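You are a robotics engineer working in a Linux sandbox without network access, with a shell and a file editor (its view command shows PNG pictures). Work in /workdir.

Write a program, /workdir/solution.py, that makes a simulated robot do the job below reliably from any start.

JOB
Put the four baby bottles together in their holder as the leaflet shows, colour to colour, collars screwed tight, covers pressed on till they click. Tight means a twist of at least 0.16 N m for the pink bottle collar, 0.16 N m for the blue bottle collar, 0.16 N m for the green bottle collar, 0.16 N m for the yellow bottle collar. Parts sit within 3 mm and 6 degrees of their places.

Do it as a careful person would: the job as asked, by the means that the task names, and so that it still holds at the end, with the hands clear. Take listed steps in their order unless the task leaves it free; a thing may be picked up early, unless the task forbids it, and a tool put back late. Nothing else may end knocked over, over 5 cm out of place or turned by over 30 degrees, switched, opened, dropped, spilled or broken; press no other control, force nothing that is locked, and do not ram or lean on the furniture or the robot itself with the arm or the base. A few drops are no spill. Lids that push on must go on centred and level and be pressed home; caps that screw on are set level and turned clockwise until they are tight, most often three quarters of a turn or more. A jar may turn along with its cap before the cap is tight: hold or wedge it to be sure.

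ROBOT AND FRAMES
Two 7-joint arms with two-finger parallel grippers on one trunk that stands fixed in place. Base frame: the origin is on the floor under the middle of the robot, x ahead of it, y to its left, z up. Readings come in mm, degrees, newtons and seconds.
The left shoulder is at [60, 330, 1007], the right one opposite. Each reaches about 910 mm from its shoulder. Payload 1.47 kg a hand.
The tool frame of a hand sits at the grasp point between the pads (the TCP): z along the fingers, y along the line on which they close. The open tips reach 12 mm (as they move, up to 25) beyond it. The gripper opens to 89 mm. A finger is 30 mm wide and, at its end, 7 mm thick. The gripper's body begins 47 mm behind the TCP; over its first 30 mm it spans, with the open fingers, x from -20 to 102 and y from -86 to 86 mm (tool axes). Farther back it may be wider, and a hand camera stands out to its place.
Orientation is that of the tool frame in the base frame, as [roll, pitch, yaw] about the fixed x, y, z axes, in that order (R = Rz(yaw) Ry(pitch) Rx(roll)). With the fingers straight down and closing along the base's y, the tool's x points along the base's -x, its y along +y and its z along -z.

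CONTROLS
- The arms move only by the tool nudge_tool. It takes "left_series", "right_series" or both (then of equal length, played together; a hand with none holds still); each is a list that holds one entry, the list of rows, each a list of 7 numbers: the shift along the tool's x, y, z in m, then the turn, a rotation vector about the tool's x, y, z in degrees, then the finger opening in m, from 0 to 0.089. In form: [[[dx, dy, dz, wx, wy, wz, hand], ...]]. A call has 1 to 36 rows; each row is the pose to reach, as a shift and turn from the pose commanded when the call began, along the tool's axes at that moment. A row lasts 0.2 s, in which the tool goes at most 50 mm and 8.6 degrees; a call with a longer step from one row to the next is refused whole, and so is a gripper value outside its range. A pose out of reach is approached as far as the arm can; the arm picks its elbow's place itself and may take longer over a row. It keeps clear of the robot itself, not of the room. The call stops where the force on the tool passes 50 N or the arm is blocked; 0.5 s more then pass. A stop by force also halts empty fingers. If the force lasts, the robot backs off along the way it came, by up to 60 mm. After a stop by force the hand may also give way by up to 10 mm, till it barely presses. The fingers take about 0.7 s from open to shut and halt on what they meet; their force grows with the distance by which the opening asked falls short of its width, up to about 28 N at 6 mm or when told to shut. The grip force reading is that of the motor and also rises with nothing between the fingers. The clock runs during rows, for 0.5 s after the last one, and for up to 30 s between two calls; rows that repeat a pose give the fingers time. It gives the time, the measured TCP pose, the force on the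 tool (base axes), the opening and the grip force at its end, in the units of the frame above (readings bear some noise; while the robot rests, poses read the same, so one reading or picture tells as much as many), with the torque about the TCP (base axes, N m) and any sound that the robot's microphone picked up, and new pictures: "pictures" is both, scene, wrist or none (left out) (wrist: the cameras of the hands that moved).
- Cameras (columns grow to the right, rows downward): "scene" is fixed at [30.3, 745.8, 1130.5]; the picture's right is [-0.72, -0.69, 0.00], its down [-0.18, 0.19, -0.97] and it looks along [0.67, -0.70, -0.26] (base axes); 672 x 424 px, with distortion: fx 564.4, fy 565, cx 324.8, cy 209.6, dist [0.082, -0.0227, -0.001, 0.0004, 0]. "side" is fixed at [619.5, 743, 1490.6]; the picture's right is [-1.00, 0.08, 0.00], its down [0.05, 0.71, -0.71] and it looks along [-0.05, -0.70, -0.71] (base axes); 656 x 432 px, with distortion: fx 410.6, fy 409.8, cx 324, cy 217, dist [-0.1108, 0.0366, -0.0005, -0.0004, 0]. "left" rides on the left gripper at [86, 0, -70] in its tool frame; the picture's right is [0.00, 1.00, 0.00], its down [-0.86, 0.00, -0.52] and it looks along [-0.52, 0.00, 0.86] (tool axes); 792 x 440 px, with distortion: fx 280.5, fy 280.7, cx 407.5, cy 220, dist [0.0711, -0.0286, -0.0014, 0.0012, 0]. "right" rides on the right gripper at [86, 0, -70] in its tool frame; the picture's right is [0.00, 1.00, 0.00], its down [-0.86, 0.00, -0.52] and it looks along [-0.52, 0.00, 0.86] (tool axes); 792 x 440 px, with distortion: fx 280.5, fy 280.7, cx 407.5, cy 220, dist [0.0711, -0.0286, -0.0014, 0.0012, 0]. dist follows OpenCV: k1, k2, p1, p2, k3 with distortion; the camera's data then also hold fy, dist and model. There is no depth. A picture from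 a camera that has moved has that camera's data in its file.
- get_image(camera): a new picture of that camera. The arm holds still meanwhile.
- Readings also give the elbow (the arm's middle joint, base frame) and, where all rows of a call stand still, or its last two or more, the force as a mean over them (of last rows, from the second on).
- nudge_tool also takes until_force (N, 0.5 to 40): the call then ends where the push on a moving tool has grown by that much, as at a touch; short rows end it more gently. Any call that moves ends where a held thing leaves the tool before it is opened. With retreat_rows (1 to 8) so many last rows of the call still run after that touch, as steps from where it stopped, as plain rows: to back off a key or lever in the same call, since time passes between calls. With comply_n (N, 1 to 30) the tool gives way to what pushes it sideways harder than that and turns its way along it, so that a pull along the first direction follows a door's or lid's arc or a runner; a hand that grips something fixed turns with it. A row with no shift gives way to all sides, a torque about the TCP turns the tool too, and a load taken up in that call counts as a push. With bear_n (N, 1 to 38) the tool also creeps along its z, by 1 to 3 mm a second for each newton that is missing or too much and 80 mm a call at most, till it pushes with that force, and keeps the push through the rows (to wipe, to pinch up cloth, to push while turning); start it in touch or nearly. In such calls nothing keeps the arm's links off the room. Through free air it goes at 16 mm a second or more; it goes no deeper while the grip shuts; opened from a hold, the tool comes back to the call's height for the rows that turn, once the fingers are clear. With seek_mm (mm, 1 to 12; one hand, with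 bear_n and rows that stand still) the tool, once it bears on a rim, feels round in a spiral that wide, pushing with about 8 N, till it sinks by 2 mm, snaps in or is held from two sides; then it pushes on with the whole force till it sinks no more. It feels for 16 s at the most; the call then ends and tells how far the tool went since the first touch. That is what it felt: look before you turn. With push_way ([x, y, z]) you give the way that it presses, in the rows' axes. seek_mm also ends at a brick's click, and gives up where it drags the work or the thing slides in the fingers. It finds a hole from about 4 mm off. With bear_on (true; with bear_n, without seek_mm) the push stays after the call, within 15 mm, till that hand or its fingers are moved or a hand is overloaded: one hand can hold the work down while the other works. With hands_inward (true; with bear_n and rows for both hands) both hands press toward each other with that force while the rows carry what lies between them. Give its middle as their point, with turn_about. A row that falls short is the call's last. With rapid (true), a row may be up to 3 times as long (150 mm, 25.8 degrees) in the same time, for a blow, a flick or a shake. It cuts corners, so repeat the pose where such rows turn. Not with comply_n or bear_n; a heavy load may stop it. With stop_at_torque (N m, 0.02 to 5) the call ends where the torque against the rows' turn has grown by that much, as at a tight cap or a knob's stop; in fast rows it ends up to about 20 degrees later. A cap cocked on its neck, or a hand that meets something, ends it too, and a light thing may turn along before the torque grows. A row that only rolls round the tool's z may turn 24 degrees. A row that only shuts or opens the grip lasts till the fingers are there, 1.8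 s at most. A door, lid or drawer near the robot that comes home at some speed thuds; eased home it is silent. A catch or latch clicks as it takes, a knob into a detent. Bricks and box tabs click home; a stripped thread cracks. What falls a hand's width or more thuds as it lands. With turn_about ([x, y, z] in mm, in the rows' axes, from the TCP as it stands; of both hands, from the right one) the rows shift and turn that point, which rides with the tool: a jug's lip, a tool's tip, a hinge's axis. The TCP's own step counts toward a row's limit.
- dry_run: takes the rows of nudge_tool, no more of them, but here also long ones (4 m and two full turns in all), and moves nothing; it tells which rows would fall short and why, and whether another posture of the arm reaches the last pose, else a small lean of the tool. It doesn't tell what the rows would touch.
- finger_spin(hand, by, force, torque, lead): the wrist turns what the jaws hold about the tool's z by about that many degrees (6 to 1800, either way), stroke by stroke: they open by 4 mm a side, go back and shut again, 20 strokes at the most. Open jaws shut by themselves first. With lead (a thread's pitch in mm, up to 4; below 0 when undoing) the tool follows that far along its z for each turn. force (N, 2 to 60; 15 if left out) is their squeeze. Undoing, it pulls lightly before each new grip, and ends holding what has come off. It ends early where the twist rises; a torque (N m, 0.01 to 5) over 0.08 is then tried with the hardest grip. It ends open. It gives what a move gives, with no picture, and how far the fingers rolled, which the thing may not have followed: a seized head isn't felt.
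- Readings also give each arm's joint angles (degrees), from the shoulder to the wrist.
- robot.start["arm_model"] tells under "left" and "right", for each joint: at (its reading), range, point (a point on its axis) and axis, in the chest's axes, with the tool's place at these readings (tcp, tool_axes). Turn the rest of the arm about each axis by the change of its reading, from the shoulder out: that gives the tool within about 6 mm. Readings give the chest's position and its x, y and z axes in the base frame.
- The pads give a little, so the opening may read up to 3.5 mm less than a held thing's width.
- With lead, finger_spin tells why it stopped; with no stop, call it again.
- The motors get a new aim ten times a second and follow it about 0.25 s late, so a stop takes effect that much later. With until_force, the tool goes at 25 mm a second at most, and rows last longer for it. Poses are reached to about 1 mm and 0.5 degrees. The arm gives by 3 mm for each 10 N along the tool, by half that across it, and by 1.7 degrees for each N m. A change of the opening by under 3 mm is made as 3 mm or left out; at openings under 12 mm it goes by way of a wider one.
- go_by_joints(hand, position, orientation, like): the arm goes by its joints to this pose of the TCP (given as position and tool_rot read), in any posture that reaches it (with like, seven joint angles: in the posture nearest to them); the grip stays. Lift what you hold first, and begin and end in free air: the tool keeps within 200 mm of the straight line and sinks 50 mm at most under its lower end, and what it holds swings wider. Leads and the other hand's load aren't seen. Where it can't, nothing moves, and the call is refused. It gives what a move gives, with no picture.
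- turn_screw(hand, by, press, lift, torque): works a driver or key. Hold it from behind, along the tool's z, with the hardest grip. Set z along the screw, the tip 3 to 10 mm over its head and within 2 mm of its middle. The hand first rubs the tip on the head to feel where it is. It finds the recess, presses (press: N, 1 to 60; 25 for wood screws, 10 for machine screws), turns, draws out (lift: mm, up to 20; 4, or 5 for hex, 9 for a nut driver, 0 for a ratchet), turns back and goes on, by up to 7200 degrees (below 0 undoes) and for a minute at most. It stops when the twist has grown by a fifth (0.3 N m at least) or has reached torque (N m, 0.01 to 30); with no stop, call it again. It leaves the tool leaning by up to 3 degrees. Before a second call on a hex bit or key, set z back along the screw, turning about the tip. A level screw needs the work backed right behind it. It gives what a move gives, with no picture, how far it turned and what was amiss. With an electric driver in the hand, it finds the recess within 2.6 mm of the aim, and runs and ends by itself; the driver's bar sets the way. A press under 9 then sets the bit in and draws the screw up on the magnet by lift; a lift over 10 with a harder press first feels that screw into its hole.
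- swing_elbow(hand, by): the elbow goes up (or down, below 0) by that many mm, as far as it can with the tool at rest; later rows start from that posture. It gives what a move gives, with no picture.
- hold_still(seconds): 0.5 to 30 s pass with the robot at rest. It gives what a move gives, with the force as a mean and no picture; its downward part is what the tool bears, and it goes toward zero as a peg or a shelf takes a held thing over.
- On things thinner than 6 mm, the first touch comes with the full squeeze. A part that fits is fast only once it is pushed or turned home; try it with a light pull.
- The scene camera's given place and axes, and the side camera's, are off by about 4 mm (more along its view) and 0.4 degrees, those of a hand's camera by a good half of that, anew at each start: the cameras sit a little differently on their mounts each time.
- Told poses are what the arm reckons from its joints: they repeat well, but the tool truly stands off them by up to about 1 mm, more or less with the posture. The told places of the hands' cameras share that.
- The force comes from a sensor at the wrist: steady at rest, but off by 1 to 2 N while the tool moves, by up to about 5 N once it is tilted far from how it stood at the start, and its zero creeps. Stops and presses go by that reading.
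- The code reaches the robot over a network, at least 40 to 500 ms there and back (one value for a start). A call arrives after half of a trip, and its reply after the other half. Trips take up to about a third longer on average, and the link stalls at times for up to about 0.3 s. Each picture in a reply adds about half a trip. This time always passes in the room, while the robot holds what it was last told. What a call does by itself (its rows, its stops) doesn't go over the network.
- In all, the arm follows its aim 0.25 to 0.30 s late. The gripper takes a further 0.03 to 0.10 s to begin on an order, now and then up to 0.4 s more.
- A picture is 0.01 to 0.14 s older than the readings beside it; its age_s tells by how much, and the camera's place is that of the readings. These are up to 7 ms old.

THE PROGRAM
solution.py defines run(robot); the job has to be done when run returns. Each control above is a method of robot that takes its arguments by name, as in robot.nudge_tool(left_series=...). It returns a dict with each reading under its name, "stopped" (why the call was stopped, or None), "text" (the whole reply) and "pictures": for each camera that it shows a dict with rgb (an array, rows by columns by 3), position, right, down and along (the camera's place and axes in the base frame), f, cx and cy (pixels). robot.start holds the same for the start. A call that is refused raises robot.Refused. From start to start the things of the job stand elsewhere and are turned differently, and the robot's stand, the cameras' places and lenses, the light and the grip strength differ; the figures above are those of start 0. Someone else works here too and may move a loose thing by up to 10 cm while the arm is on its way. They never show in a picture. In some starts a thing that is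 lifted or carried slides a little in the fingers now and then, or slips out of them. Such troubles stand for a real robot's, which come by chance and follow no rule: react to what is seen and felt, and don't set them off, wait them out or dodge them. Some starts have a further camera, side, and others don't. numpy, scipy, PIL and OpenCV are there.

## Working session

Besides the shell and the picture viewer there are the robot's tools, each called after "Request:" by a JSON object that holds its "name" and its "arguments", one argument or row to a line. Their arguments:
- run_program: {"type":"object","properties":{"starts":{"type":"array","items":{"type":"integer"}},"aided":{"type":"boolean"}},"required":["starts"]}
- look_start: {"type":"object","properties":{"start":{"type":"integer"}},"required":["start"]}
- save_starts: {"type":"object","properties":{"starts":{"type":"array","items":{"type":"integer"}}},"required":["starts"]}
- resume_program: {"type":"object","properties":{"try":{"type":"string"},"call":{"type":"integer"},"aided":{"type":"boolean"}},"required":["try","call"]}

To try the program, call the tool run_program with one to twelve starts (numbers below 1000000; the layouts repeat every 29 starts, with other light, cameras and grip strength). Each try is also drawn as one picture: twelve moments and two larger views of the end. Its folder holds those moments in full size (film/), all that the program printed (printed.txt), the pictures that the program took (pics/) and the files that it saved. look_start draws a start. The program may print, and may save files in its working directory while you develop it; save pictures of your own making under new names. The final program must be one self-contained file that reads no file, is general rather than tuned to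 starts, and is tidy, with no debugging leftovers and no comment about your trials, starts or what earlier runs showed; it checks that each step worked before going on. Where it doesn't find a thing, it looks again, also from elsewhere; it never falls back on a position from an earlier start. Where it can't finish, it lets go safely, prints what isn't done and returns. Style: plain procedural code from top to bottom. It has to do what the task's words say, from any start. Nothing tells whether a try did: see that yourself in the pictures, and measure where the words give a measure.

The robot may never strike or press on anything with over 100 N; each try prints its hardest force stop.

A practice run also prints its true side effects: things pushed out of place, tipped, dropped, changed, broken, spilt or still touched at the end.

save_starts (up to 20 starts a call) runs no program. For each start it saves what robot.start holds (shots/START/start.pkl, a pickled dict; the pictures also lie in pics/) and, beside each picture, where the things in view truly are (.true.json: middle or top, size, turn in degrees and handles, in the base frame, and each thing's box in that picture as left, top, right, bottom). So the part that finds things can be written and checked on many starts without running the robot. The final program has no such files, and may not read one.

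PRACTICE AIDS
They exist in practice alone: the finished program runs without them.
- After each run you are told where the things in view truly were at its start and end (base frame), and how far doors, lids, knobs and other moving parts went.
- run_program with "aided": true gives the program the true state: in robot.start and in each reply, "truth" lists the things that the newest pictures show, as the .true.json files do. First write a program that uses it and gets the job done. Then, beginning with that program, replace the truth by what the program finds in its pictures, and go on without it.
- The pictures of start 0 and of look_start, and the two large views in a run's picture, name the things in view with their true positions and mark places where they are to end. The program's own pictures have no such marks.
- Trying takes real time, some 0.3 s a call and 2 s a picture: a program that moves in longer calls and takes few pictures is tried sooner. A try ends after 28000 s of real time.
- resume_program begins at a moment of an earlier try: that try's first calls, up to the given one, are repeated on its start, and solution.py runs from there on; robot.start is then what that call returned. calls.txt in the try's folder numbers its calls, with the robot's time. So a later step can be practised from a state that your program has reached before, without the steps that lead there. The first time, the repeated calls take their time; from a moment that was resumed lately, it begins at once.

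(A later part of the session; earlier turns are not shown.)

Request:
{"name": "run_program", "arguments": {
  "starts": [63,64,65,66,67,68,69,70,71,72,73,74],
  "aided": true
}}

```text
start 63: the program ran to its end; ended at 1324 s after 613 calls; force stops 0; side effects: none; picture: runs/035_start63/film.png
truly, at the start (base frame, mm): pink baby bottle middle [711.0, 291.0, 789.0], turned -106.0 degrees; vent tube middle [739.0, -174.0, 784.0], turned -63.0 degrees; bottle teat middle [668.0, 206.0, 760.0], turned -102.0 degrees; blue baby bottle middle [554.0, 418.0, 789.0], turned -84.0 degrees; vent tube middle [769.0, -233.0, 784.0], turned -63.0 degrees; bottle teat middle [679.0, 122.0, 760.0], turned -100.0 degrees; green baby bottle middle [598.0, 312.0, 789.0], turned -96.0 degrees; vent tube middle [798.0, -144.0, 784.0], turned -63.0 degrees; bottle teat middle [669.0, 53.0, 760.0], turned -94.0 degrees; yellow baby bottle middle [639.0, 418.0, 789.0], turned -81.0 degrees; vent tube middle [828.0, -203.0, 784.0], turned -63.0 degrees; bottle teat middle [669.0, -20.0, 760.0], turned -96.0 degrees; pink bottle collar middle [568.0, 77.0, 752.0], turned -100.0 degrees; pink teat cover middle [662.0, -95.0, 762.0], turned -97.0 degrees; blue bottle collar middle [582.0, 234.0, 752.0], turned -88.0 degrees; blue teat cover middle [557.0, -101.0, 762.0], turned -72.0 degrees
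truly, at the end (base frame, mm): pink baby bottle middle [752.0, 221.0, 794.0], turned 141.0 degrees; vent tube middle [751.0, 221.0, 818.0], turned -128.0 degrees; bottle teat middle [751.0, 221.0, 868.0], turned 166.0 degrees; blue baby bottle middle [752.0, 144.0, 794.0], turned 148.0 degrees; vent tube middle [752.0, -11.0, 818.0], turned -156.0 degrees; bottle teat middle [751.0, 67.0, 868.0], turned 149.0 degrees; green baby bottle middle [752.0, 67.0, 794.0], turned 141.0 degrees; vent tube middle [751.0, 145.0, 818.0], turned -131.0 degrees; bottle teat middle [751.0, 144.0, 868.0], turned -177.0 degrees; yellow baby bottle middle [752.0, -11.0, 794.0], turned 136.0 degrees; vent tube middle [752.0, 67.0, 818.0], turned -149.0 degrees; bottle teat middle [752.0, -11.0, 868.0], turned 156.0 degrees; pink bottle collar middle [752.0, 221.0, 845.0], turned -65.0 degrees; pink teat cover middle [752.0, 221.0, 873.0], turned -71.0 degrees; blue bottle collar middle [752.0, 144.0, 845.0], turned -71.0 degrees; blue teat cover middle [752.0, 144.0, 873.0], turned -46.0 degrees
All four bottles are put together.

start 64: the program ran to its end; ended at 1366 s after 630 calls; force stops 1, the hardest at 61 N; side effects: none; picture: runs/035_start64/film.png
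truly, at the start (base frame, mm): pink baby bottle middle [732.0, 291.0, 789.0], turned -90.0 degrees; vent tube middle [760.0, -134.0, 784.0], turned -125.0 degrees; bottle teat middle [659.0, 271.0, 760.0], turned -103.0 degrees; blue baby bottle middle [610.0, 397.0, 789.0], turned -91.0 degrees; vent tube middle [721.0, -188.0, 784.0], turned -125.0 degrees; bottle teat middle [652.0, 129.0, 760.0], turned -76.0 degrees; green baby bottle middle [568.0, 291.0, 789.0], turned -82.0 degrees; vent tube middle [813.0, -172.0, 784.0], turned -125.0 degrees; bottle teat middle [666.0, 45.0, 760.0], turned -91.0 degrees; yellow baby bottle middle [705.0, 391.0, 789.0], turned -86.0 degrees; vent tube middle [775.0, -226.0, 784.0], turned -125.0 degrees; bottle teat middle [642.0, -52.0, 760.0], turned -88.0 degrees; pink bottle collar middle [568.0, 55.0, 752.0], turned -84.0 degrees; pink teat cover middle [640.0, -126.0, 762.0], turned -95.0 degrees; blue bottle collar middle [579.0, 212.0, 752.0], turned -99.0 degrees; blue teat cover middle [569.0, -130.0, 762.0], turned -88.0 degrees
truly, at the end (base frame, mm): pink baby bottle middle [750.0, 221.0, 794.0], turned 159.0 degrees; vent tube middle [750.0, 221.0, 818.0], turned 169.0 degrees; bottle teat middle [750.0, 221.0, 868.0], turned 163.0 degrees; blue baby bottle middle [751.0, 143.0, 794.0], turned 128.0 degrees; vent tube middle [750.0, 143.0, 818.0], turned 145.0 degrees; bottle teat middle [751.0, 143.0, 868.0], turned -171.0 degrees; green baby bottle middle [752.0, 65.0, 794.0], turned 170.0 degrees; vent tube middle [752.0, 65.0, 818.0], turned 159.0 degrees; bottle teat middle [751.0, -11.0, 868.0], turned 84.0 degrees; yellow baby bottle middle [752.0, -11.0, 794.0], turned 64.0 degrees; vent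 tube middle [751.0, -11.0, 818.0], turned 69.0 degrees; bottle teat middle [752.0, 65.0, 868.0], turned -173.0 degrees; pink bottle collar middle [750.0, 221.0, 845.0], turned -42.0 degrees; pink teat cover middle [750.0, 221.0, 873.0], turned -66.0 degrees; blue bottle collar middle [751.0, 143.0, 845.0], turned -93.0 degrees; blue teat cover middle [751.0, 143.0, 873.0], turned -60.0 degrees
All four bottles are put together.

start 65: the program ran to its end; ended at 1529 s after 646 calls; force stops 0; side effects: none; picture: runs/035_start65/film.png
truly, at the start (base frame, mm): pink baby bottle middle [730.0, 298.0, 789.0], turned -79.0 degrees; vent tube middle [726.0, -139.0, 784.0], turned -87.0 degrees; bottle teat middle [682.0, 207.0, 760.0], turned -55.0 degrees; blue baby bottle middle [552.0, 396.0, 789.0], turned -103.0 degrees; vent tube middle [729.0, -205.0, 784.0], turned -87.0 degrees; bottle teat middle [669.0, 121.0, 760.0], turned -95.0 degrees; green baby bottle middle [556.0, 302.0, 789.0], turned -78.0 degrees; vent tube middle [792.0, -136.0, 784.0], turned -87.0 degrees; bottle teat middle [674.0, 46.0, 760.0], turned -80.0 degrees; yellow baby bottle middle [691.0, 393.0, 789.0], turned -102.0 degrees; vent tube middle [795.0, -202.0, 784.0], turned -87.0 degrees; bottle teat middle [678.0, -18.0, 760.0], turned -104.0 degrees; pink bottle collar middle [561.0, 65.0, 752.0], turned -73.0 degrees; pink teat cover middle [644.0, -130.0, 762.0], turned -102.0 degrees; blue bottle collar middle [553.0, 212.0, 752.0], turned -104.0 degrees; blue teat cover middle [564.0, -116.0, 762.0], turned -73.0 degrees
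truly, at the end (base frame, mm): pink baby bottle middle [751.0, 222.0, 794.0], turned 170.0 degrees; vent tube middle [751.0, 222.0, 818.0], turned -152.0 degrees; bottle teat middle [751.0, 143.0, 868.0], turned -161.0 degrees; blue baby bottle middle [751.0, 143.0, 794.0], turned 135.0 degrees; vent tube middle [752.0, -11.0, 818.0], turned -178.0 degrees; bottle teat middle [751.0, 222.0, 868.0], turned 167.0 degrees; green baby bottle middle [752.0, 66.0, 794.0], turned 161.0 degrees; vent tube middle [751.0, 143.0, 818.0], turned -170.0 degrees; bottle teat middle [752.0, -11.0, 868.0], turned 172.0 degrees; yellow baby bottle middle [752.0, -11.0, 794.0], turned 126.0 degrees; vent tube middle [751.0, 66.0, 818.0], turned -167.0 degrees; bottle teat middle [751.0, 66.0, 868.0], turned 164.0 degrees; pink bottle collar middle [751.0, 222.0, 845.0], turned -34.0 degrees; pink teat cover middle [751.0, 222.0, 873.0], turned -29.0 degrees; blue bottle collar middle [751.0, 143.0, 845.0], turned -95.0 degrees; blue teat cover middle [751.0, 143.0, 873.0], turned -54.0 degrees
All four bottles are put together.

start 66: the program ran to its end; ended at 1258 s after 607 calls; force stops 2, the hardest at 50 N; side effects: none; picture: runs/035_start66/film.png
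truly, at the start (base frame, mm): pink baby bottle middle [685.0, 294.0, 789.0], turned -99.0 degrees; vent tube middle [738.0, -176.0, 784.0], turned -79.0 degrees; bottle teat middle [664.0, 198.0, 760.0], turned -100.0 degrees; blue baby bottle middle [582.0, 424.0, 789.0], turned -95.0 degrees; vent tube middle [751.0, -241.0, 784.0], turned -79.0 degrees; bottle teat middle [663.0, 137.0, 760.0], turned -100.0 degrees; green baby bottle middle [566.0, 339.0, 789.0], turned -88.0 degrees; vent tube middle [803.0, -163.0, 784.0], turned -79.0 degrees; bottle teat middle [636.0, 58.0, 760.0], turned -59.0 degrees; yellow baby bottle middle [760.0, 374.0, 789.0], turned -85.0 degrees; vent tube middle [816.0, -228.0, 784.0], turned -79.0 degrees; bottle teat middle [645.0, -10.0, 760.0], turned -86.0 degrees; pink bottle collar middle [565.0, 75.0, 752.0], turned -99.0 degrees; pink teat cover middle [647.0, -82.0, 762.0], turned -85.0 degrees; blue bottle collar middle [543.0, 240.0, 752.0], turned -93.0 degrees; blue teat cover middle [555.0, -110.0, 762.0], turned -88.0 degrees
truly, at the end (base frame, mm): pink baby bottle middle [751.0, 223.0, 794.0], turned 147.0 degrees; vent tube middle [752.0, 224.0, 818.0], turned -146.0 degrees; bottle teat middle [752.0, 223.0, 868.0], turned 168.0 degrees; blue baby bottle middle [750.0, 145.0, 794.0], turned 140.0 degrees; vent tube middle [752.0, -11.0, 818.0], turned -162.0 degrees; bottle teat middle [750.0, 145.0, 868.0], turned 173.0 degrees; green baby bottle middle [751.0, 67.0, 794.0], turned 167.0 degrees; vent tube middle [750.0, 145.0, 818.0], turned -146.0 degrees; bottle teat middle [750.0, 67.0, 868.0], turned -141.0 degrees; yellow baby bottle middle [752.0, -12.0, 794.0], turned 147.0 degrees; vent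 tube middle [750.0, 67.0, 818.0], turned -141.0 degrees; bottle teat middle [751.0, -11.0, 868.0], turned 176.0 degrees; pink bottle collar middle [751.0, 223.0, 845.0], turned -61.0 degrees; pink teat cover middle [751.0, 223.0, 873.0], turned -57.0 degrees; blue bottle collar middle [750.0, 145.0, 845.0], turned -71.0 degrees; blue teat cover middle [750.0, 145.0, 873.0], turned -61.0 degrees
All four bottles are put together.

start 67: the program ran to its end; ended at 1610 s after 669 calls; force stops 0; side effects: none; picture: runs/035_start67/film.png
truly, at the start (base frame, mm): pink baby bottle middle [739.0, 292.0, 789.0], turned -99.0 degrees; vent tube middle [746.0, -164.0, 784.0], turned -109.0 degrees; bottle teat middle [645.0, 196.0, 760.0], turned -83.0 degrees; blue baby bottle middle [607.0, 395.0, 789.0], turned -97.0 degrees; vent tube middle [724.0, -226.0, 784.0], turned -109.0 degrees; bottle teat middle [637.0, 142.0, 760.0], turned -93.0 degrees; green baby bottle middle [662.0, 300.0, 789.0], turned -85.0 degrees; vent tube middle [809.0, -186.0, 784.0], turned -109.0 degrees; bottle teat middle [656.0, 62.0, 760.0], turned -96.0 degrees; yellow baby bottle middle [690.0, 425.0, 789.0], turned -92.0 degrees; vent tube middle [787.0, -248.0, 784.0], turned -109.0 degrees; bottle teat middle [676.0, -12.0, 760.0], turned -80.0 degrees; pink bottle collar middle [551.0, 78.0, 752.0], turned -85.0 degrees; pink teat cover middle [705.0, -88.0, 762.0], turned -81.0 degrees; blue bottle collar middle [583.0, 247.0, 752.0], turned -81.0 degrees; blue teat cover middle [594.0, -111.0, 762.0], turned -118.0 degrees
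truly, at the end (base frame, mm): pink baby bottle middle [751.0, 221.0, 794.0], turned 152.0 degrees; vent tube middle [750.0, 221.0, 818.0], turned -168.0 degrees; bottle teat middle [751.0, 221.0, 868.0], turned -169.0 degrees; blue baby bottle middle [750.0, 143.0, 794.0], turned 44.0 degrees; vent tube middle [751.0, 66.0, 818.0], turned 178.0 degrees; bottle teat middle [750.0, 144.0, 868.0], turned 86.0 degrees; green baby bottle middle [752.0, 66.0, 794.0], turned 165.0 degrees; vent tube middle [750.0, 143.0, 818.0], turned 92.0 degrees; bottle teat middle [751.0, 66.0, 868.0], turned 171.0 degrees; yellow baby bottle middle [752.0, -12.0, 794.0], turned 63.0 degrees; vent tube middle [751.0, -12.0, 818.0], turned 99.0 degrees; bottle teat middle [751.0, -12.0, 868.0], turned 112.0 degrees; pink bottle collar middle [751.0, 221.0, 845.0], turned -44.0 degrees; pink teat cover middle [751.0, 221.0, 873.0], turned -94.0 degrees; blue bottle collar middle [750.0, 143.0, 845.0], turned -159.0 degrees; blue teat cover middle [750.0, 143.0, 873.0], turned -89.0 degrees
All four bottles are put together.

start 68: the program ran to its end; ended at 1375 s after 629 calls; force stops 0; side effects: none; picture: runs/035_start68/film.png
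truly, at the start (base frame, mm): pink baby bottle middle [710.0, 293.0, 789.0], turned -70.0 degrees; vent tube middle [734.0, -132.0, 784.0], turned -101.0 degrees; bottle teat middle [636.0, 208.0, 760.0], turned -86.0 degrees; blue baby bottle middle [564.0, 413.0, 789.0], turned -121.0 degrees; vent tube middle [722.0, -197.0, 784.0], turned -101.0 degrees; bottle teat middle [652.0, 136.0, 760.0], turned -106.0 degrees; green baby bottle middle [612.0, 330.0, 789.0], turned -88.0 degrees; vent tube middle [799.0, -144.0, 784.0], turned -101.0 degrees; bottle teat middle [621.0, 69.0, 760.0], turned -120.0 degrees; yellow baby bottle middle [723.0, 410.0, 789.0], turned -57.0 degrees; vent tube middle [787.0, -209.0, 784.0], turned -101.0 degrees; bottle teat middle [652.0, -6.0, 760.0], turned -76.0 degrees; pink bottle collar middle [554.0, 60.0, 752.0], turned -91.0 degrees; pink teat cover middle [639.0, -117.0, 762.0], turned -83.0 degrees; blue bottle collar middle [558.0, 234.0, 752.0], turned -80.0 degrees; blue teat cover middle [551.0, -100.0, 762.0], turned -87.0 degrees
truly, at the end (base frame, mm): pink baby bottle middle [750.0, 224.0, 794.0], turned 170.0 degrees; vent tube middle [749.0, 224.0, 818.0], turned -175.0 degrees; bottle teat middle [750.0, 224.0, 868.0], turned 175.0 degrees; blue baby bottle middle [750.0, 144.0, 794.0], turned 16.0 degrees; vent tube middle [750.0, 66.0, 818.0], turned -178.0 degrees; bottle teat middle [750.0, 144.0, 868.0], turned 69.0 degrees; green baby bottle middle [751.0, 67.0, 794.0], turned 140.0 degrees; vent tube middle [750.0, 144.0, 818.0], turned 97.0 degrees; bottle teat middle [750.0, 66.0, 868.0], turned 147.0 degrees; yellow baby bottle middle [751.0, -12.0, 794.0], turned -180.0 degrees; vent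 tube middle [751.0, -13.0, 818.0], turned -175.0 degrees; bottle teat middle [750.0, -12.0, 868.0], turned -165.0 degrees; pink bottle collar middle [750.0, 224.0, 845.0], turned -61.0 degrees; pink teat cover middle [750.0, 224.0, 873.0], turned -54.0 degrees; blue bottle collar middle [750.0, 144.0, 845.0], turned -159.0 degrees; blue teat cover middle [750.0, 144.0, 873.0], turned -60.0 degrees
All four bottles are put together.

start 69: the program ran to its end; ended at 1509 s after 664 calls; force stops 0; side effects: none; picture: runs/035_start69/film.png
truly, at the start (base frame, mm): pink baby bottle middle [719.0, 315.0, 789.0], turned -80.0 degrees; vent tube middle [725.0, -168.0, 784.0], turned -88.0 degrees; bottle teat middle [672.0, 226.0, 760.0], turned -75.0 degrees; blue baby bottle middle [628.0, 416.0, 789.0], turned -76.0 degrees; vent tube middle [728.0, -234.0, 784.0], turned -88.0 degrees; bottle teat middle [656.0, 124.0, 760.0], turned -70.0 degrees; green baby bottle middle [551.0, 290.0, 789.0], turned -96.0 degrees; vent tube middle [791.0, -165.0, 784.0], turned -88.0 degrees; bottle teat middle [668.0, 48.0, 760.0], turned -78.0 degrees; yellow baby bottle middle [812.0, 422.0, 789.0], turned -87.0 degrees; vent tube middle [793.0, -231.0, 784.0], turned -88.0 degrees; bottle teat middle [618.0, -14.0, 760.0], turned -58.0 degrees; pink bottle collar middle [571.0, 60.0, 752.0], turned -73.0 degrees; pink teat cover middle [648.0, -114.0, 762.0], turned -78.0 degrees; blue bottle collar middle [564.0, 216.0, 752.0], turned -86.0 degrees; blue teat cover middle [565.0, -118.0, 762.0], turned -75.0 degrees
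truly, at the end (base frame, mm): pink baby bottle middle [752.0, 223.0, 794.0], turned 168.0 degrees; vent tube middle [752.0, 223.0, 818.0], turned -149.0 degrees; bottle teat middle [751.0, 146.0, 868.0], turned 5.0 degrees; blue baby bottle middle [751.0, 145.0, 794.0], turned -10.0 degrees; vent tube middle [752.0, -11.0, 818.0], turned 107.0 degrees; bottle teat middle [752.0, 224.0, 868.0], turned -150.0 degrees; green baby bottle middle [752.0, 67.0, 794.0], turned 139.0 degrees; vent tube middle [751.0, 146.0, 818.0], turned 22.0 degrees; bottle teat middle [751.0, 67.0, 868.0], turned -167.0 degrees; yellow baby bottle middle [752.0, -11.0, 794.0], turned 58.0 degrees; vent tube middle [752.0, 67.0, 818.0], turned -159.0 degrees; bottle teat middle [752.0, -11.0, 868.0], turned 123.0 degrees; pink bottle collar middle [752.0, 223.0, 845.0], turned -34.0 degrees; pink teat cover middle [752.0, 223.0, 873.0], turned -51.0 degrees; blue bottle collar middle [751.0, 145.0, 845.0], turned 111.0 degrees; blue teat cover middle [751.0, 145.0, 873.0], turned -49.0 degrees
All four bottles are put together.

start 70: the program ran to its end; ended at 1446 s after 611 calls; force stops 1, the hardest at 50 N; side effects: none; picture: runs/035_start70/film.png
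truly, at the start (base frame, mm): pink baby bottle middle [731.0, 302.0, 789.0], turned -107.0 degrees; vent tube middle [732.0, -165.0, 784.0], turned -91.0 degrees; bottle teat middle [656.0, 264.0, 760.0], turned -100.0 degrees; blue baby bottle middle [631.0, 402.0, 789.0], turned -95.0 degrees; vent tube middle [731.0, -231.0, 784.0], turned -91.0 degrees; bottle teat middle [670.0, 187.0, 760.0], turned -113.0 degrees; green baby bottle middle [552.0, 299.0, 789.0], turned -78.0 degrees; vent tube middle [798.0, -166.0, 784.0], turned -91.0 degrees; bottle teat middle [648.0, 49.0, 760.0], turned -114.0 degrees; yellow baby bottle middle [745.0, 420.0, 789.0], turned -89.0 degrees; vent tube middle [797.0, -232.0, 784.0], turned -91.0 degrees; bottle teat middle [648.0, -18.0, 760.0], turned -84.0 degrees; pink bottle collar middle [575.0, 66.0, 752.0], turned -86.0 degrees; pink teat cover middle [686.0, -87.0, 762.0], turned -110.0 degrees; blue bottle collar middle [588.0, 226.0, 752.0], turned -87.0 degrees; blue teat cover middle [583.0, -131.0, 762.0], turned -84.0 degrees
truly, at the end (base frame, mm): pink baby bottle middle [752.0, 223.0, 794.0], turned 136.0 degrees; vent tube middle [752.0, 223.0, 818.0], turned -161.0 degrees; bottle teat middle [750.0, 143.0, 868.0], turned 167.0 degrees; blue baby bottle middle [751.0, 143.0, 794.0], turned 144.0 degrees; vent tube middle [751.0, 67.0, 818.0], turned -179.0 degrees; bottle teat middle [752.0, 223.0, 868.0], turned 137.0 degrees; green baby bottle middle [751.0, 67.0, 794.0], turned 142.0 degrees; vent tube middle [750.0, 143.0, 818.0], turned -152.0 degrees; bottle teat middle [751.0, 67.0, 868.0], turned 138.0 degrees; yellow baby bottle middle [752.0, -11.0, 794.0], turned 140.0 degrees; vent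 tube middle [751.0, -11.0, 818.0], turned -171.0 degrees; bottle teat middle [751.0, -11.0, 868.0], turned 173.0 degrees; pink bottle collar middle [752.0, 223.0, 845.0], turned -35.0 degrees; pink teat cover middle [752.0, 223.0, 873.0], turned -40.0 degrees; blue bottle collar middle [751.0, 143.0, 845.0], turned -65.0 degrees; blue teat cover middle [751.0, 143.0, 873.0], turned -59.0 degrees
All four bottles are put together.

start 71: the program ran to its end; ended at 1544 s after 665 calls; force stops 0; side effects: none; picture: runs/035_start71/film.png
truly, at the start (base frame, mm): pink baby bottle middle [766.0, 303.0, 789.0], turned -102.0 degrees; vent tube middle [749.0, -151.0, 784.0], turned -76.0 degrees; bottle teat middle [677.0, 291.0, 760.0], turned -74.0 degrees; blue baby bottle middle [622.0, 403.0, 789.0], turned -77.0 degrees; vent tube middle [765.0, -215.0, 784.0], turned -76.0 degrees; bottle teat middle [663.0, 191.0, 760.0], turned -89.0 degrees; green baby bottle middle [606.0, 303.0, 789.0], turned -85.0 degrees; vent tube middle [813.0, -135.0, 784.0], turned -76.0 degrees; bottle teat middle [665.0, 71.0, 760.0], turned -89.0 degrees; yellow baby bottle middle [762.0, 418.0, 789.0], turned -109.0 degrees; vent tube middle [829.0, -199.0, 784.0], turned -76.0 degrees; bottle teat middle [661.0, 11.0, 760.0], turned -109.0 degrees; pink bottle collar middle [578.0, 69.0, 752.0], turned -96.0 degrees; pink teat cover middle [675.0, -79.0, 762.0], turned -111.0 degrees; blue bottle collar middle [557.0, 212.0, 752.0], turned -89.0 degrees; blue teat cover middle [566.0, -129.0, 762.0], turned -97.0 degrees
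truly, at the end (base frame, mm): pink baby bottle middle [750.0, 221.0, 794.0], turned 141.0 degrees; vent tube middle [750.0, 221.0, 818.0], turned -147.0 degrees; bottle teat middle [749.0, 221.0, 868.0], turned -177.0 degrees; blue baby bottle middle [750.0, 143.0, 794.0], turned 154.0 degrees; vent tube middle [751.0, -13.0, 818.0], turned 116.0 degrees; bottle teat middle [752.0, 67.0, 868.0], turned 165.0 degrees; green baby bottle middle [752.0, 67.0, 794.0], turned 165.0 degrees; vent tube middle [751.0, 144.0, 818.0], turned -147.0 degrees; bottle teat middle [751.0, 144.0, 868.0], turned -172.0 degrees; yellow baby bottle middle [751.0, -13.0, 794.0], turned 37.0 degrees; vent tube middle [752.0, 67.0, 818.0], turned -155.0 degrees; bottle teat middle [751.0, -13.0, 868.0], turned 61.0 degrees; pink bottle collar middle [750.0, 221.0, 845.0], turned -65.0 degrees; pink teat cover middle [750.0, 221.0, 873.0], turned -132.0 degrees; blue bottle collar middle [750.0, 143.0, 845.0], turned -71.0 degrees; blue teat cover middle [750.0, 143.0, 873.0], turned -69.0 degrees
All four bottles are put together.

start 72: the program ran to its end; ended at 1420 s after 611 calls; force stops 0; side effects: none; picture: runs/035_start72/film.png
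truly, at the start (base frame, mm): pink baby bottle middle [765.0, 330.0, 789.0], turned -91.0 degrees; vent tube middle [720.0, -167.0, 784.0], turned -81.0 degrees; bottle teat middle [631.0, 263.0, 760.0], turned -87.0 degrees; blue baby bottle middle [546.0, 410.0, 789.0], turned -97.0 degrees; vent tube middle [731.0, -232.0, 784.0], turned -81.0 degrees; bottle teat middle [679.0, 194.0, 760.0], turned -119.0 degrees; green baby bottle middle [627.0, 325.0, 789.0], turned -93.0 degrees; vent tube middle [785.0, -157.0, 784.0], turned -81.0 degrees; bottle teat middle [680.0, 100.0, 760.0], turned -98.0 degrees; yellow baby bottle middle [691.0, 406.0, 789.0], turned -95.0 degrees; vent tube middle [796.0, -222.0, 784.0], turned -81.0 degrees; bottle teat middle [715.0, -93.0, 760.0], turned -89.0 degrees; pink bottle collar middle [586.0, 66.0, 752.0], turned -90.0 degrees; pink teat cover middle [641.0, -104.0, 762.0], turned -78.0 degrees; blue bottle collar middle [566.0, 216.0, 752.0], turned -96.0 degrees; blue teat cover middle [560.0, -104.0, 762.0], turned -99.0 degrees
truly, at the end (base frame, mm): pink baby bottle middle [750.0, 221.0, 794.0], turned 154.0 degrees; vent tube middle [750.0, 221.0, 818.0], turned -145.0 degrees; bottle teat middle [751.0, 64.0, 868.0], turned 162.0 degrees; blue baby bottle middle [752.0, 144.0, 794.0], turned 141.0 degrees; vent tube middle [750.0, -12.0, 818.0], turned -155.0 degrees; bottle teat middle [750.0, 221.0, 868.0], turned 149.0 degrees; green baby bottle middle [752.0, 65.0, 794.0], turned 152.0 degrees; vent tube middle [752.0, 144.0, 818.0], turned -145.0 degrees; bottle teat middle [752.0, 144.0, 868.0], turned 166.0 degrees; yellow baby bottle middle [751.0, -12.0, 794.0], turned 141.0 degrees; vent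 tube middle [752.0, 64.0, 818.0], turned -155.0 degrees; bottle teat middle [751.0, -12.0, 868.0], turned -176.0 degrees; pink bottle collar middle [750.0, 221.0, 845.0], turned -54.0 degrees; pink teat cover middle [750.0, 221.0, 873.0], turned -51.0 degrees; blue bottle collar middle [752.0, 144.0, 845.0], turned -71.0 degrees; blue teat cover middle [752.0, 144.0, 873.0], turned -73.0 degrees
All four bottles are put together.

start 73: the program ran to its end; ended at 1430 s after 649 calls; force stops 0; side effects: none; picture: runs/035_start73/film.png
truly, at the start (base frame, mm): pink baby bottle middle [711.0, 309.0, 789.0], turned -63.0 degrees; vent tube middle [753.0, -166.0, 784.0], turned -103.0 degrees; bottle teat middle [666.0, 226.0, 760.0], turned -114.0 degrees; blue baby bottle middle [602.0, 401.0, 789.0], turned -75.0 degrees; vent tube middle [738.0, -230.0, 784.0], turned -103.0 degrees; bottle teat middle [656.0, 147.0, 760.0], turned -63.0 degrees; green baby bottle middle [620.0, 322.0, 789.0], turned -79.0 degrees; vent tube middle [817.0, -180.0, 784.0], turned -103.0 degrees; bottle teat middle [653.0, 43.0, 760.0], turned -80.0 degrees; yellow baby bottle middle [809.0, 392.0, 789.0], turned -97.0 degrees; vent tube middle [803.0, -245.0, 784.0], turned -103.0 degrees; bottle teat middle [667.0, -23.0, 760.0], turned -69.0 degrees; pink bottle collar middle [583.0, 71.0, 752.0], turned -105.0 degrees; pink teat cover middle [725.0, -97.0, 762.0], turned -95.0 degrees; blue bottle collar middle [571.0, 236.0, 752.0], turned -77.0 degrees; blue teat cover middle [645.0, -122.0, 762.0], turned -124.0 degrees
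truly, at the end (base frame, mm): pink baby bottle middle [751.0, 222.0, 794.0], turned -177.0 degrees; vent tube middle [752.0, 222.0, 818.0], turned -168.0 degrees; bottle teat middle [752.0, 222.0, 868.0], turned 154.0 degrees; blue baby bottle middle [752.0, 145.0, 794.0], turned 152.0 degrees; vent tube middle [752.0, 66.0, 818.0], turned -176.0 degrees; bottle teat middle [752.0, 145.0, 868.0], turned -159.0 degrees; green baby bottle middle [752.0, 66.0, 794.0], turned 146.0 degrees; vent tube middle [752.0, 145.0, 818.0], turned -177.0 degrees; bottle teat middle [752.0, 66.0, 868.0], turned -175.0 degrees; yellow baby bottle middle [752.0, -11.0, 794.0], turned 131.0 degrees; vent tube middle [752.0, -11.0, 818.0], turned 179.0 degrees; bottle teat middle [752.0, -11.0, 868.0], turned -168.0 degrees; pink bottle collar middle [751.0, 222.0, 845.0], turned -64.0 degrees; pink teat cover middle [751.0, 222.0, 873.0], turned -121.0 degrees; blue bottle collar middle [752.0, 145.0, 845.0], turned -67.0 degrees; blue teat cover middle [752.0, 145.0, 873.0], turned -100.0 degrees
Not done - pink collar: not known to be tight

start 74: the program ran to its end; ended at 1572 s after 651 calls; force stops 0; side effects: none; picture: runs/035_start74/film.png
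truly, at the start (base frame, mm): pink baby bottle middle [741.0, 323.0, 789.0], turned -100.0 degrees; vent tube middle [719.0, -138.0, 784.0], turned -94.0 degrees; bottle teat middle [649.0, 200.0, 760.0], turned -87.0 degrees; blue baby bottle middle [588.0, 395.0, 789.0], turned -84.0 degrees; vent tube middle [714.0, -204.0, 784.0], turned -94.0 degrees; bottle teat middle [678.0, 132.0, 760.0], turned -79.0 degrees; green baby bottle middle [592.0, 321.0, 789.0], turned -97.0 degrees; vent tube middle [785.0, -143.0, 784.0], turned -94.0 degrees; bottle teat middle [668.0, 66.0, 760.0], turned -81.0 degrees; yellow baby bottle middle [701.0, 416.0, 789.0], turned -94.0 degrees; vent tube middle [780.0, -208.0, 784.0], turned -94.0 degrees; bottle teat middle [631.0, -9.0, 760.0], turned -83.0 degrees; pink bottle collar middle [565.0, 73.0, 752.0], turned -90.0 degrees; pink teat cover middle [642.0, -84.0, 762.0], turned -101.0 degrees; blue bottle collar middle [559.0, 226.0, 752.0], turned -106.0 degrees; blue teat cover middle [547.0, -102.0, 762.0], turned -84.0 degrees
truly, at the end (base frame, mm): pink baby bottle middle [750.0, 222.0, 794.0], turned 145.0 degrees; vent tube middle [749.0, 222.0, 818.0], turned -163.0 degrees; bottle teat middle [749.0, 222.0, 868.0], turned -178.0 degrees; blue baby bottle middle [750.0, 144.0, 794.0], turned 143.0 degrees; vent tube middle [750.0, 65.0, 818.0], turned 103.0 degrees; bottle teat middle [751.0, -13.0, 868.0], turned 174.0 degrees; green baby bottle middle [750.0, 65.0, 794.0], turned 89.0 degrees; vent tube middle [749.0, 143.0, 818.0], turned -171.0 degrees; bottle teat middle [749.0, 143.0, 868.0], turned 175.0 degrees; yellow baby bottle middle [751.0, -12.0, 794.0], turned 135.0 degrees; vent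 tube middle [751.0, -13.0, 818.0], turned -177.0 degrees; bottle teat middle [750.0, 65.0, 868.0], turned 98.0 degrees; pink bottle collar middle [750.0, 222.0, 845.0], turned -94.0 degrees; pink teat cover middle [750.0, 222.0, 873.0], turned -76.0 degrees; blue bottle collar middle [750.0, 144.0, 845.0], turned -95.0 degrees; blue teat cover middle [750.0, 144.0, 873.0], turned -58.0 degrees
All four bottles are put together.
```

```bash
cd /workdir; grep -H "STOP\|SHORT\|UNSEEN\|NO LEDGE\|False\|None gap" runs/035*/trace.txt | grep -v neighbours | sed 's/runs.035_start//; s/.trace.txt//; s/; the commanded pose is now the measured one//' | cut -c1-210; echo; grep -c unfold runs/035*/trace.txt | cut -d: -f2 | tr '\n' ' '; grep -c SURVEY runs/035*/trace.txt | cut -d: -f2 | tr '\n' ' '; echo; awk '/plan_step collar pink/{f=1} f{print} /screw_tight/{if(f) exit}' runs/035_start73/trace.txt | cut -c1-150
```

```text
64:   STOP 450 stopped in row 3 (left hand): the force on the tool passed its limit at 61 N (the readings are from after the stop); the commanded pose is now the mea (755.4 143.3 878.2) (-2.6 -0.1 2.6) 
65:   STOP 35 stopped in row 3 (left hand): it sank and bears again, or is held from two sides (751.7 -13.0 817.2) (0.0 -0.7 0.9) 
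65:   UNSEEN pic 21 bottle/gr(556.2 301.0 740.2) f0.92 -> bottle/gr(560.9 299.1 740.2) f0.11
65:40 144 take -> None gap 70.4 F(0.00 0.00 0.00) 
65:   STOP 561 stopped in row 1 (left hand): the held thing left the tool (753.5 66.0 884.9) (0.10 -0.20 0.30) 
65:   STOP 581 stopped in row 7 (left hand): the held thing left the tool (655.3 -64.9 807.1) (0.30 0.20 0.00) 
65:582 1323 bring_near -> None gap 0.0 F(0.00 0.00 0.00) 
65:582 1323 put_on -> False 
66:   STOP 427 stopped in row 4 (left hand): the force on the tool passed its limit at 50 N (the readings are from after the stop); the commanded pose is now the mea (755.2 61.7 878.1) (-0.6 0.2 0.7) 
66:   STOP 529 stopped in row 4 (left hand): the force on the tool passed its limit at 50 N (the readings are from after the stop); the commanded pose is now the mea (754.1 142.5 877.8) (-1.1 1.0 2.3) 
67:   UNSEEN pic 95 cover/bl(593.9 -110.9 740.6) f0.79 -> cover/bl(597.0 -117.6 740.6) f0.19
67:604 1400 take -> None gap 64.0 F(0.00 0.00 0.00) 
68:   STOP 549 stopped in row 1 (left hand): the held thing left the tool (753.6 67.6 885.2) (-0.20 0.40 0.30) 
69:   UNSEEN pic 21 bottle/gr(551.3 290.8 741.0) f0.88 -> bottle/gr(558.1 286.0 741.0) f0.09
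69:40 141 take -> None gap 69.6 F(0.00 0.00 0.00) 
69:   STOP 69 stopped in row 3 (left hand): it sank and bears again, or is held from two sides (747.7 222.4 813.8) (0.1 0.2 0.9) 
69:   STOP 190 stopped in row 1 (left hand): the held thing left the tool (754.1 224.3 889.5) (-0.3 -0.3 0.8) 
70:   STOP 429 stopped in row 4 (left hand): the force on the tool passed its limit at 50 N (the readings are from after the stop); the commanded pose is now the mea (754.2 140.1 878.4) (-1.2 0.5 1.8) 
71:   UNSEEN pic 29 bottle/pi(766.9 302.8 741.3) f0.77 -> bottle/pi(774.4 296.4 741.3) f0.13
71:60 194 take -> None gap 69.6 F(0.00 0.00 0.00) 
71:   STOP 302 stopped in row 1 (right hand): the held thing left the tool (754.8 -11.8 889.6) (-0.1 -0.2 1.0) 
71:   STOP 307 stopped in row 1 (right hand): the held thing left the tool (753.6 -11.0 889.8) (0.0 -0.1 0.8) 
71:   STOP 312 stopped in row 1 (right hand): the held thing left the tool (754.0 -11.8 889.7) (0.0 0.0 0.7) 
71:   NO LEDGE (752.7 -12.6 842.2) gap 41.6 B-140/z794/t0
73:   STOP 103 stopped in row 5 (right hand): the held thing left the tool (797.7 -231.7 900.4) (-0.10 -0.10 0.00) 
73:104 291 bring_near -> None gap 0.0 F(0.00 0.00 0.00) 
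73:104 291 put_on -> False 
73:369 834 screw_tight -> False 
73:   UNSEEN pic 89 collar/gr(752.8 65.0 833.9) f0.95 -> collar/gr(753.3 66.6 833.9) f0.68
74:   STOP 269 stopped in row 15 (left hand): the held thing left the tool (670.6 186.0 892.0) (-0.20 0.10 0.40) heard: thud
74:270 688 bring_near -> None gap 0.0 F(0.00 0.00 0.00) 
74:270 688 put_on -> False 

3 3 3 2 3 3 3 3 3 3 4 3 1 1 3 1 3 1 2 1 2 1 3 2 
267 648 plan_step collar pink -> plan left collar/pi(584.5 70.8 741.4) f1.23 (753.5 221.4 838.9) w-2.3 take -26/14 leave -9/14 
269 655 neighbours_in_place -> True 
273 663 take -> collar/pi(-5.7 0.0 26.7)ax(2.4 -0.0 -9.7) f1.09 gap 46.7 F(0.20 -0.30 -0.10) T(1.2 -0.8 1.4) t0 
274 668 bring_near -> collar/pi(-5.7 0.0 26.7)ax(2.4 -0.0 -9.7) f0.97 gap 46.7 F(0.00 0.00 0.00) T(1.4 -0.3 1.4) t0 
276 674 lower -> 0.30 gap 46.7 F(0.1 -0.4 0.9) 
276 674 seat_load -> True gap 46.7 F(0.1 -0.4 0.9) 
278 676 let_go -> collar/pi(753.2 220.7 838.9) f1.03 T(1.2 -0.3 0.9) t0 
278 676 put_on -> True 
290 699 stroke (753.2 220.7 838.0) -> (0.03 0.03 0.04 0.05) gap 55.9 F(0.10 0.30 0.10) 
301 718 stroke (753.2 220.7 837.0) -> (0.01 0.02 0.03 0.04) gap 56.4 F(0.2 -0.6 0.4) 
312 737 stroke (753.2 220.7 836.1) -> (0.01 0.04 -0.05 0.05) gap 55.9 F(0.8 -0.2 0.3) 
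323 756 stroke (753.2 220.7 835.7) -> (0.01 0.01 0.03 0.06) gap 55.9 F(0.30 -0.10 0.00) 
334 775 stroke (753.2 220.7 834.8) -> (-0.02 0.01 0.02 0.03) gap 55.9 F(0.30 0.30 0.00) 
345 794 stroke (753.2 220.7 834.0) -> (0.01 0.03 0.05 0.07) gap 55.9 F(0.50 0.10 0.00) 
      tw 0.32 gap 40.5 F(-3.9 0.8 30.3) B-94/z794/t0 C22/z845/t0
356 813 stroke (753.2 220.7 833.4) -> (0.04 0.05 0.08 0.32) gap 55.9 F(0.10 0.10 0.00) 
      tw 0.33 gap 40.5 F(-10.2 3.8 31.1) B-116/z794/t1 C-1/z845/t1
      tw 0.20 gap 40.5 F(-7.1 2.7 30.7) B-137/z794/t1 C-23/z845/t1
      tw 0.27 gap 40.5 F(-7.5 2.0 31.5) B-159/z794/t1 C-45/z845/t1
      tw 0.33 gap 40.8 F(-9.4 2.9 32.8) B-179/z794/t0 C-65/z845/t0
367 832 stroke (753.2 220.7 836.7) -> (0.33 0.20 0.27 0.33) gap 55.9 F(0.20 0.20 0.10) 
369 834 let_go -> collar/pi(753.7 222.1 836.7) f0.76 T(1.7 -0.9 3.7) t0 
369 834 screw_tight -> False 
```

```bash
cd /workdir && ls src && cat src/build.sh && wc -l src/*.py
```

```text
build.sh
camera.py
debug.py
fasten.py
handle.py
head.py
holder.py
main.py
motion.py
parts.py
plan.py
scene.py
#!/bin/sh
# build.sh [debug]
cd /workdir/src
out=../solution.py
cat head.py > $out
for f in motion camera holder parts scene plan handle fasten main "$@"; do [ -f $f.py ] && { echo >> $out; cat $f.py >> $out; }; done
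cd .. && python -c "import solution" && wc -l solution.py
   98 src/camera.py
   79 src/debug.py
  111 src/fasten.py
  154 src/handle.py
   91 src/head.py
  130 src/holder.py
  136 src/main.py
  194 src/motion.py
  143 src/parts.py
  132 src/plan.py
  197 src/scene.py
 1465 total
```

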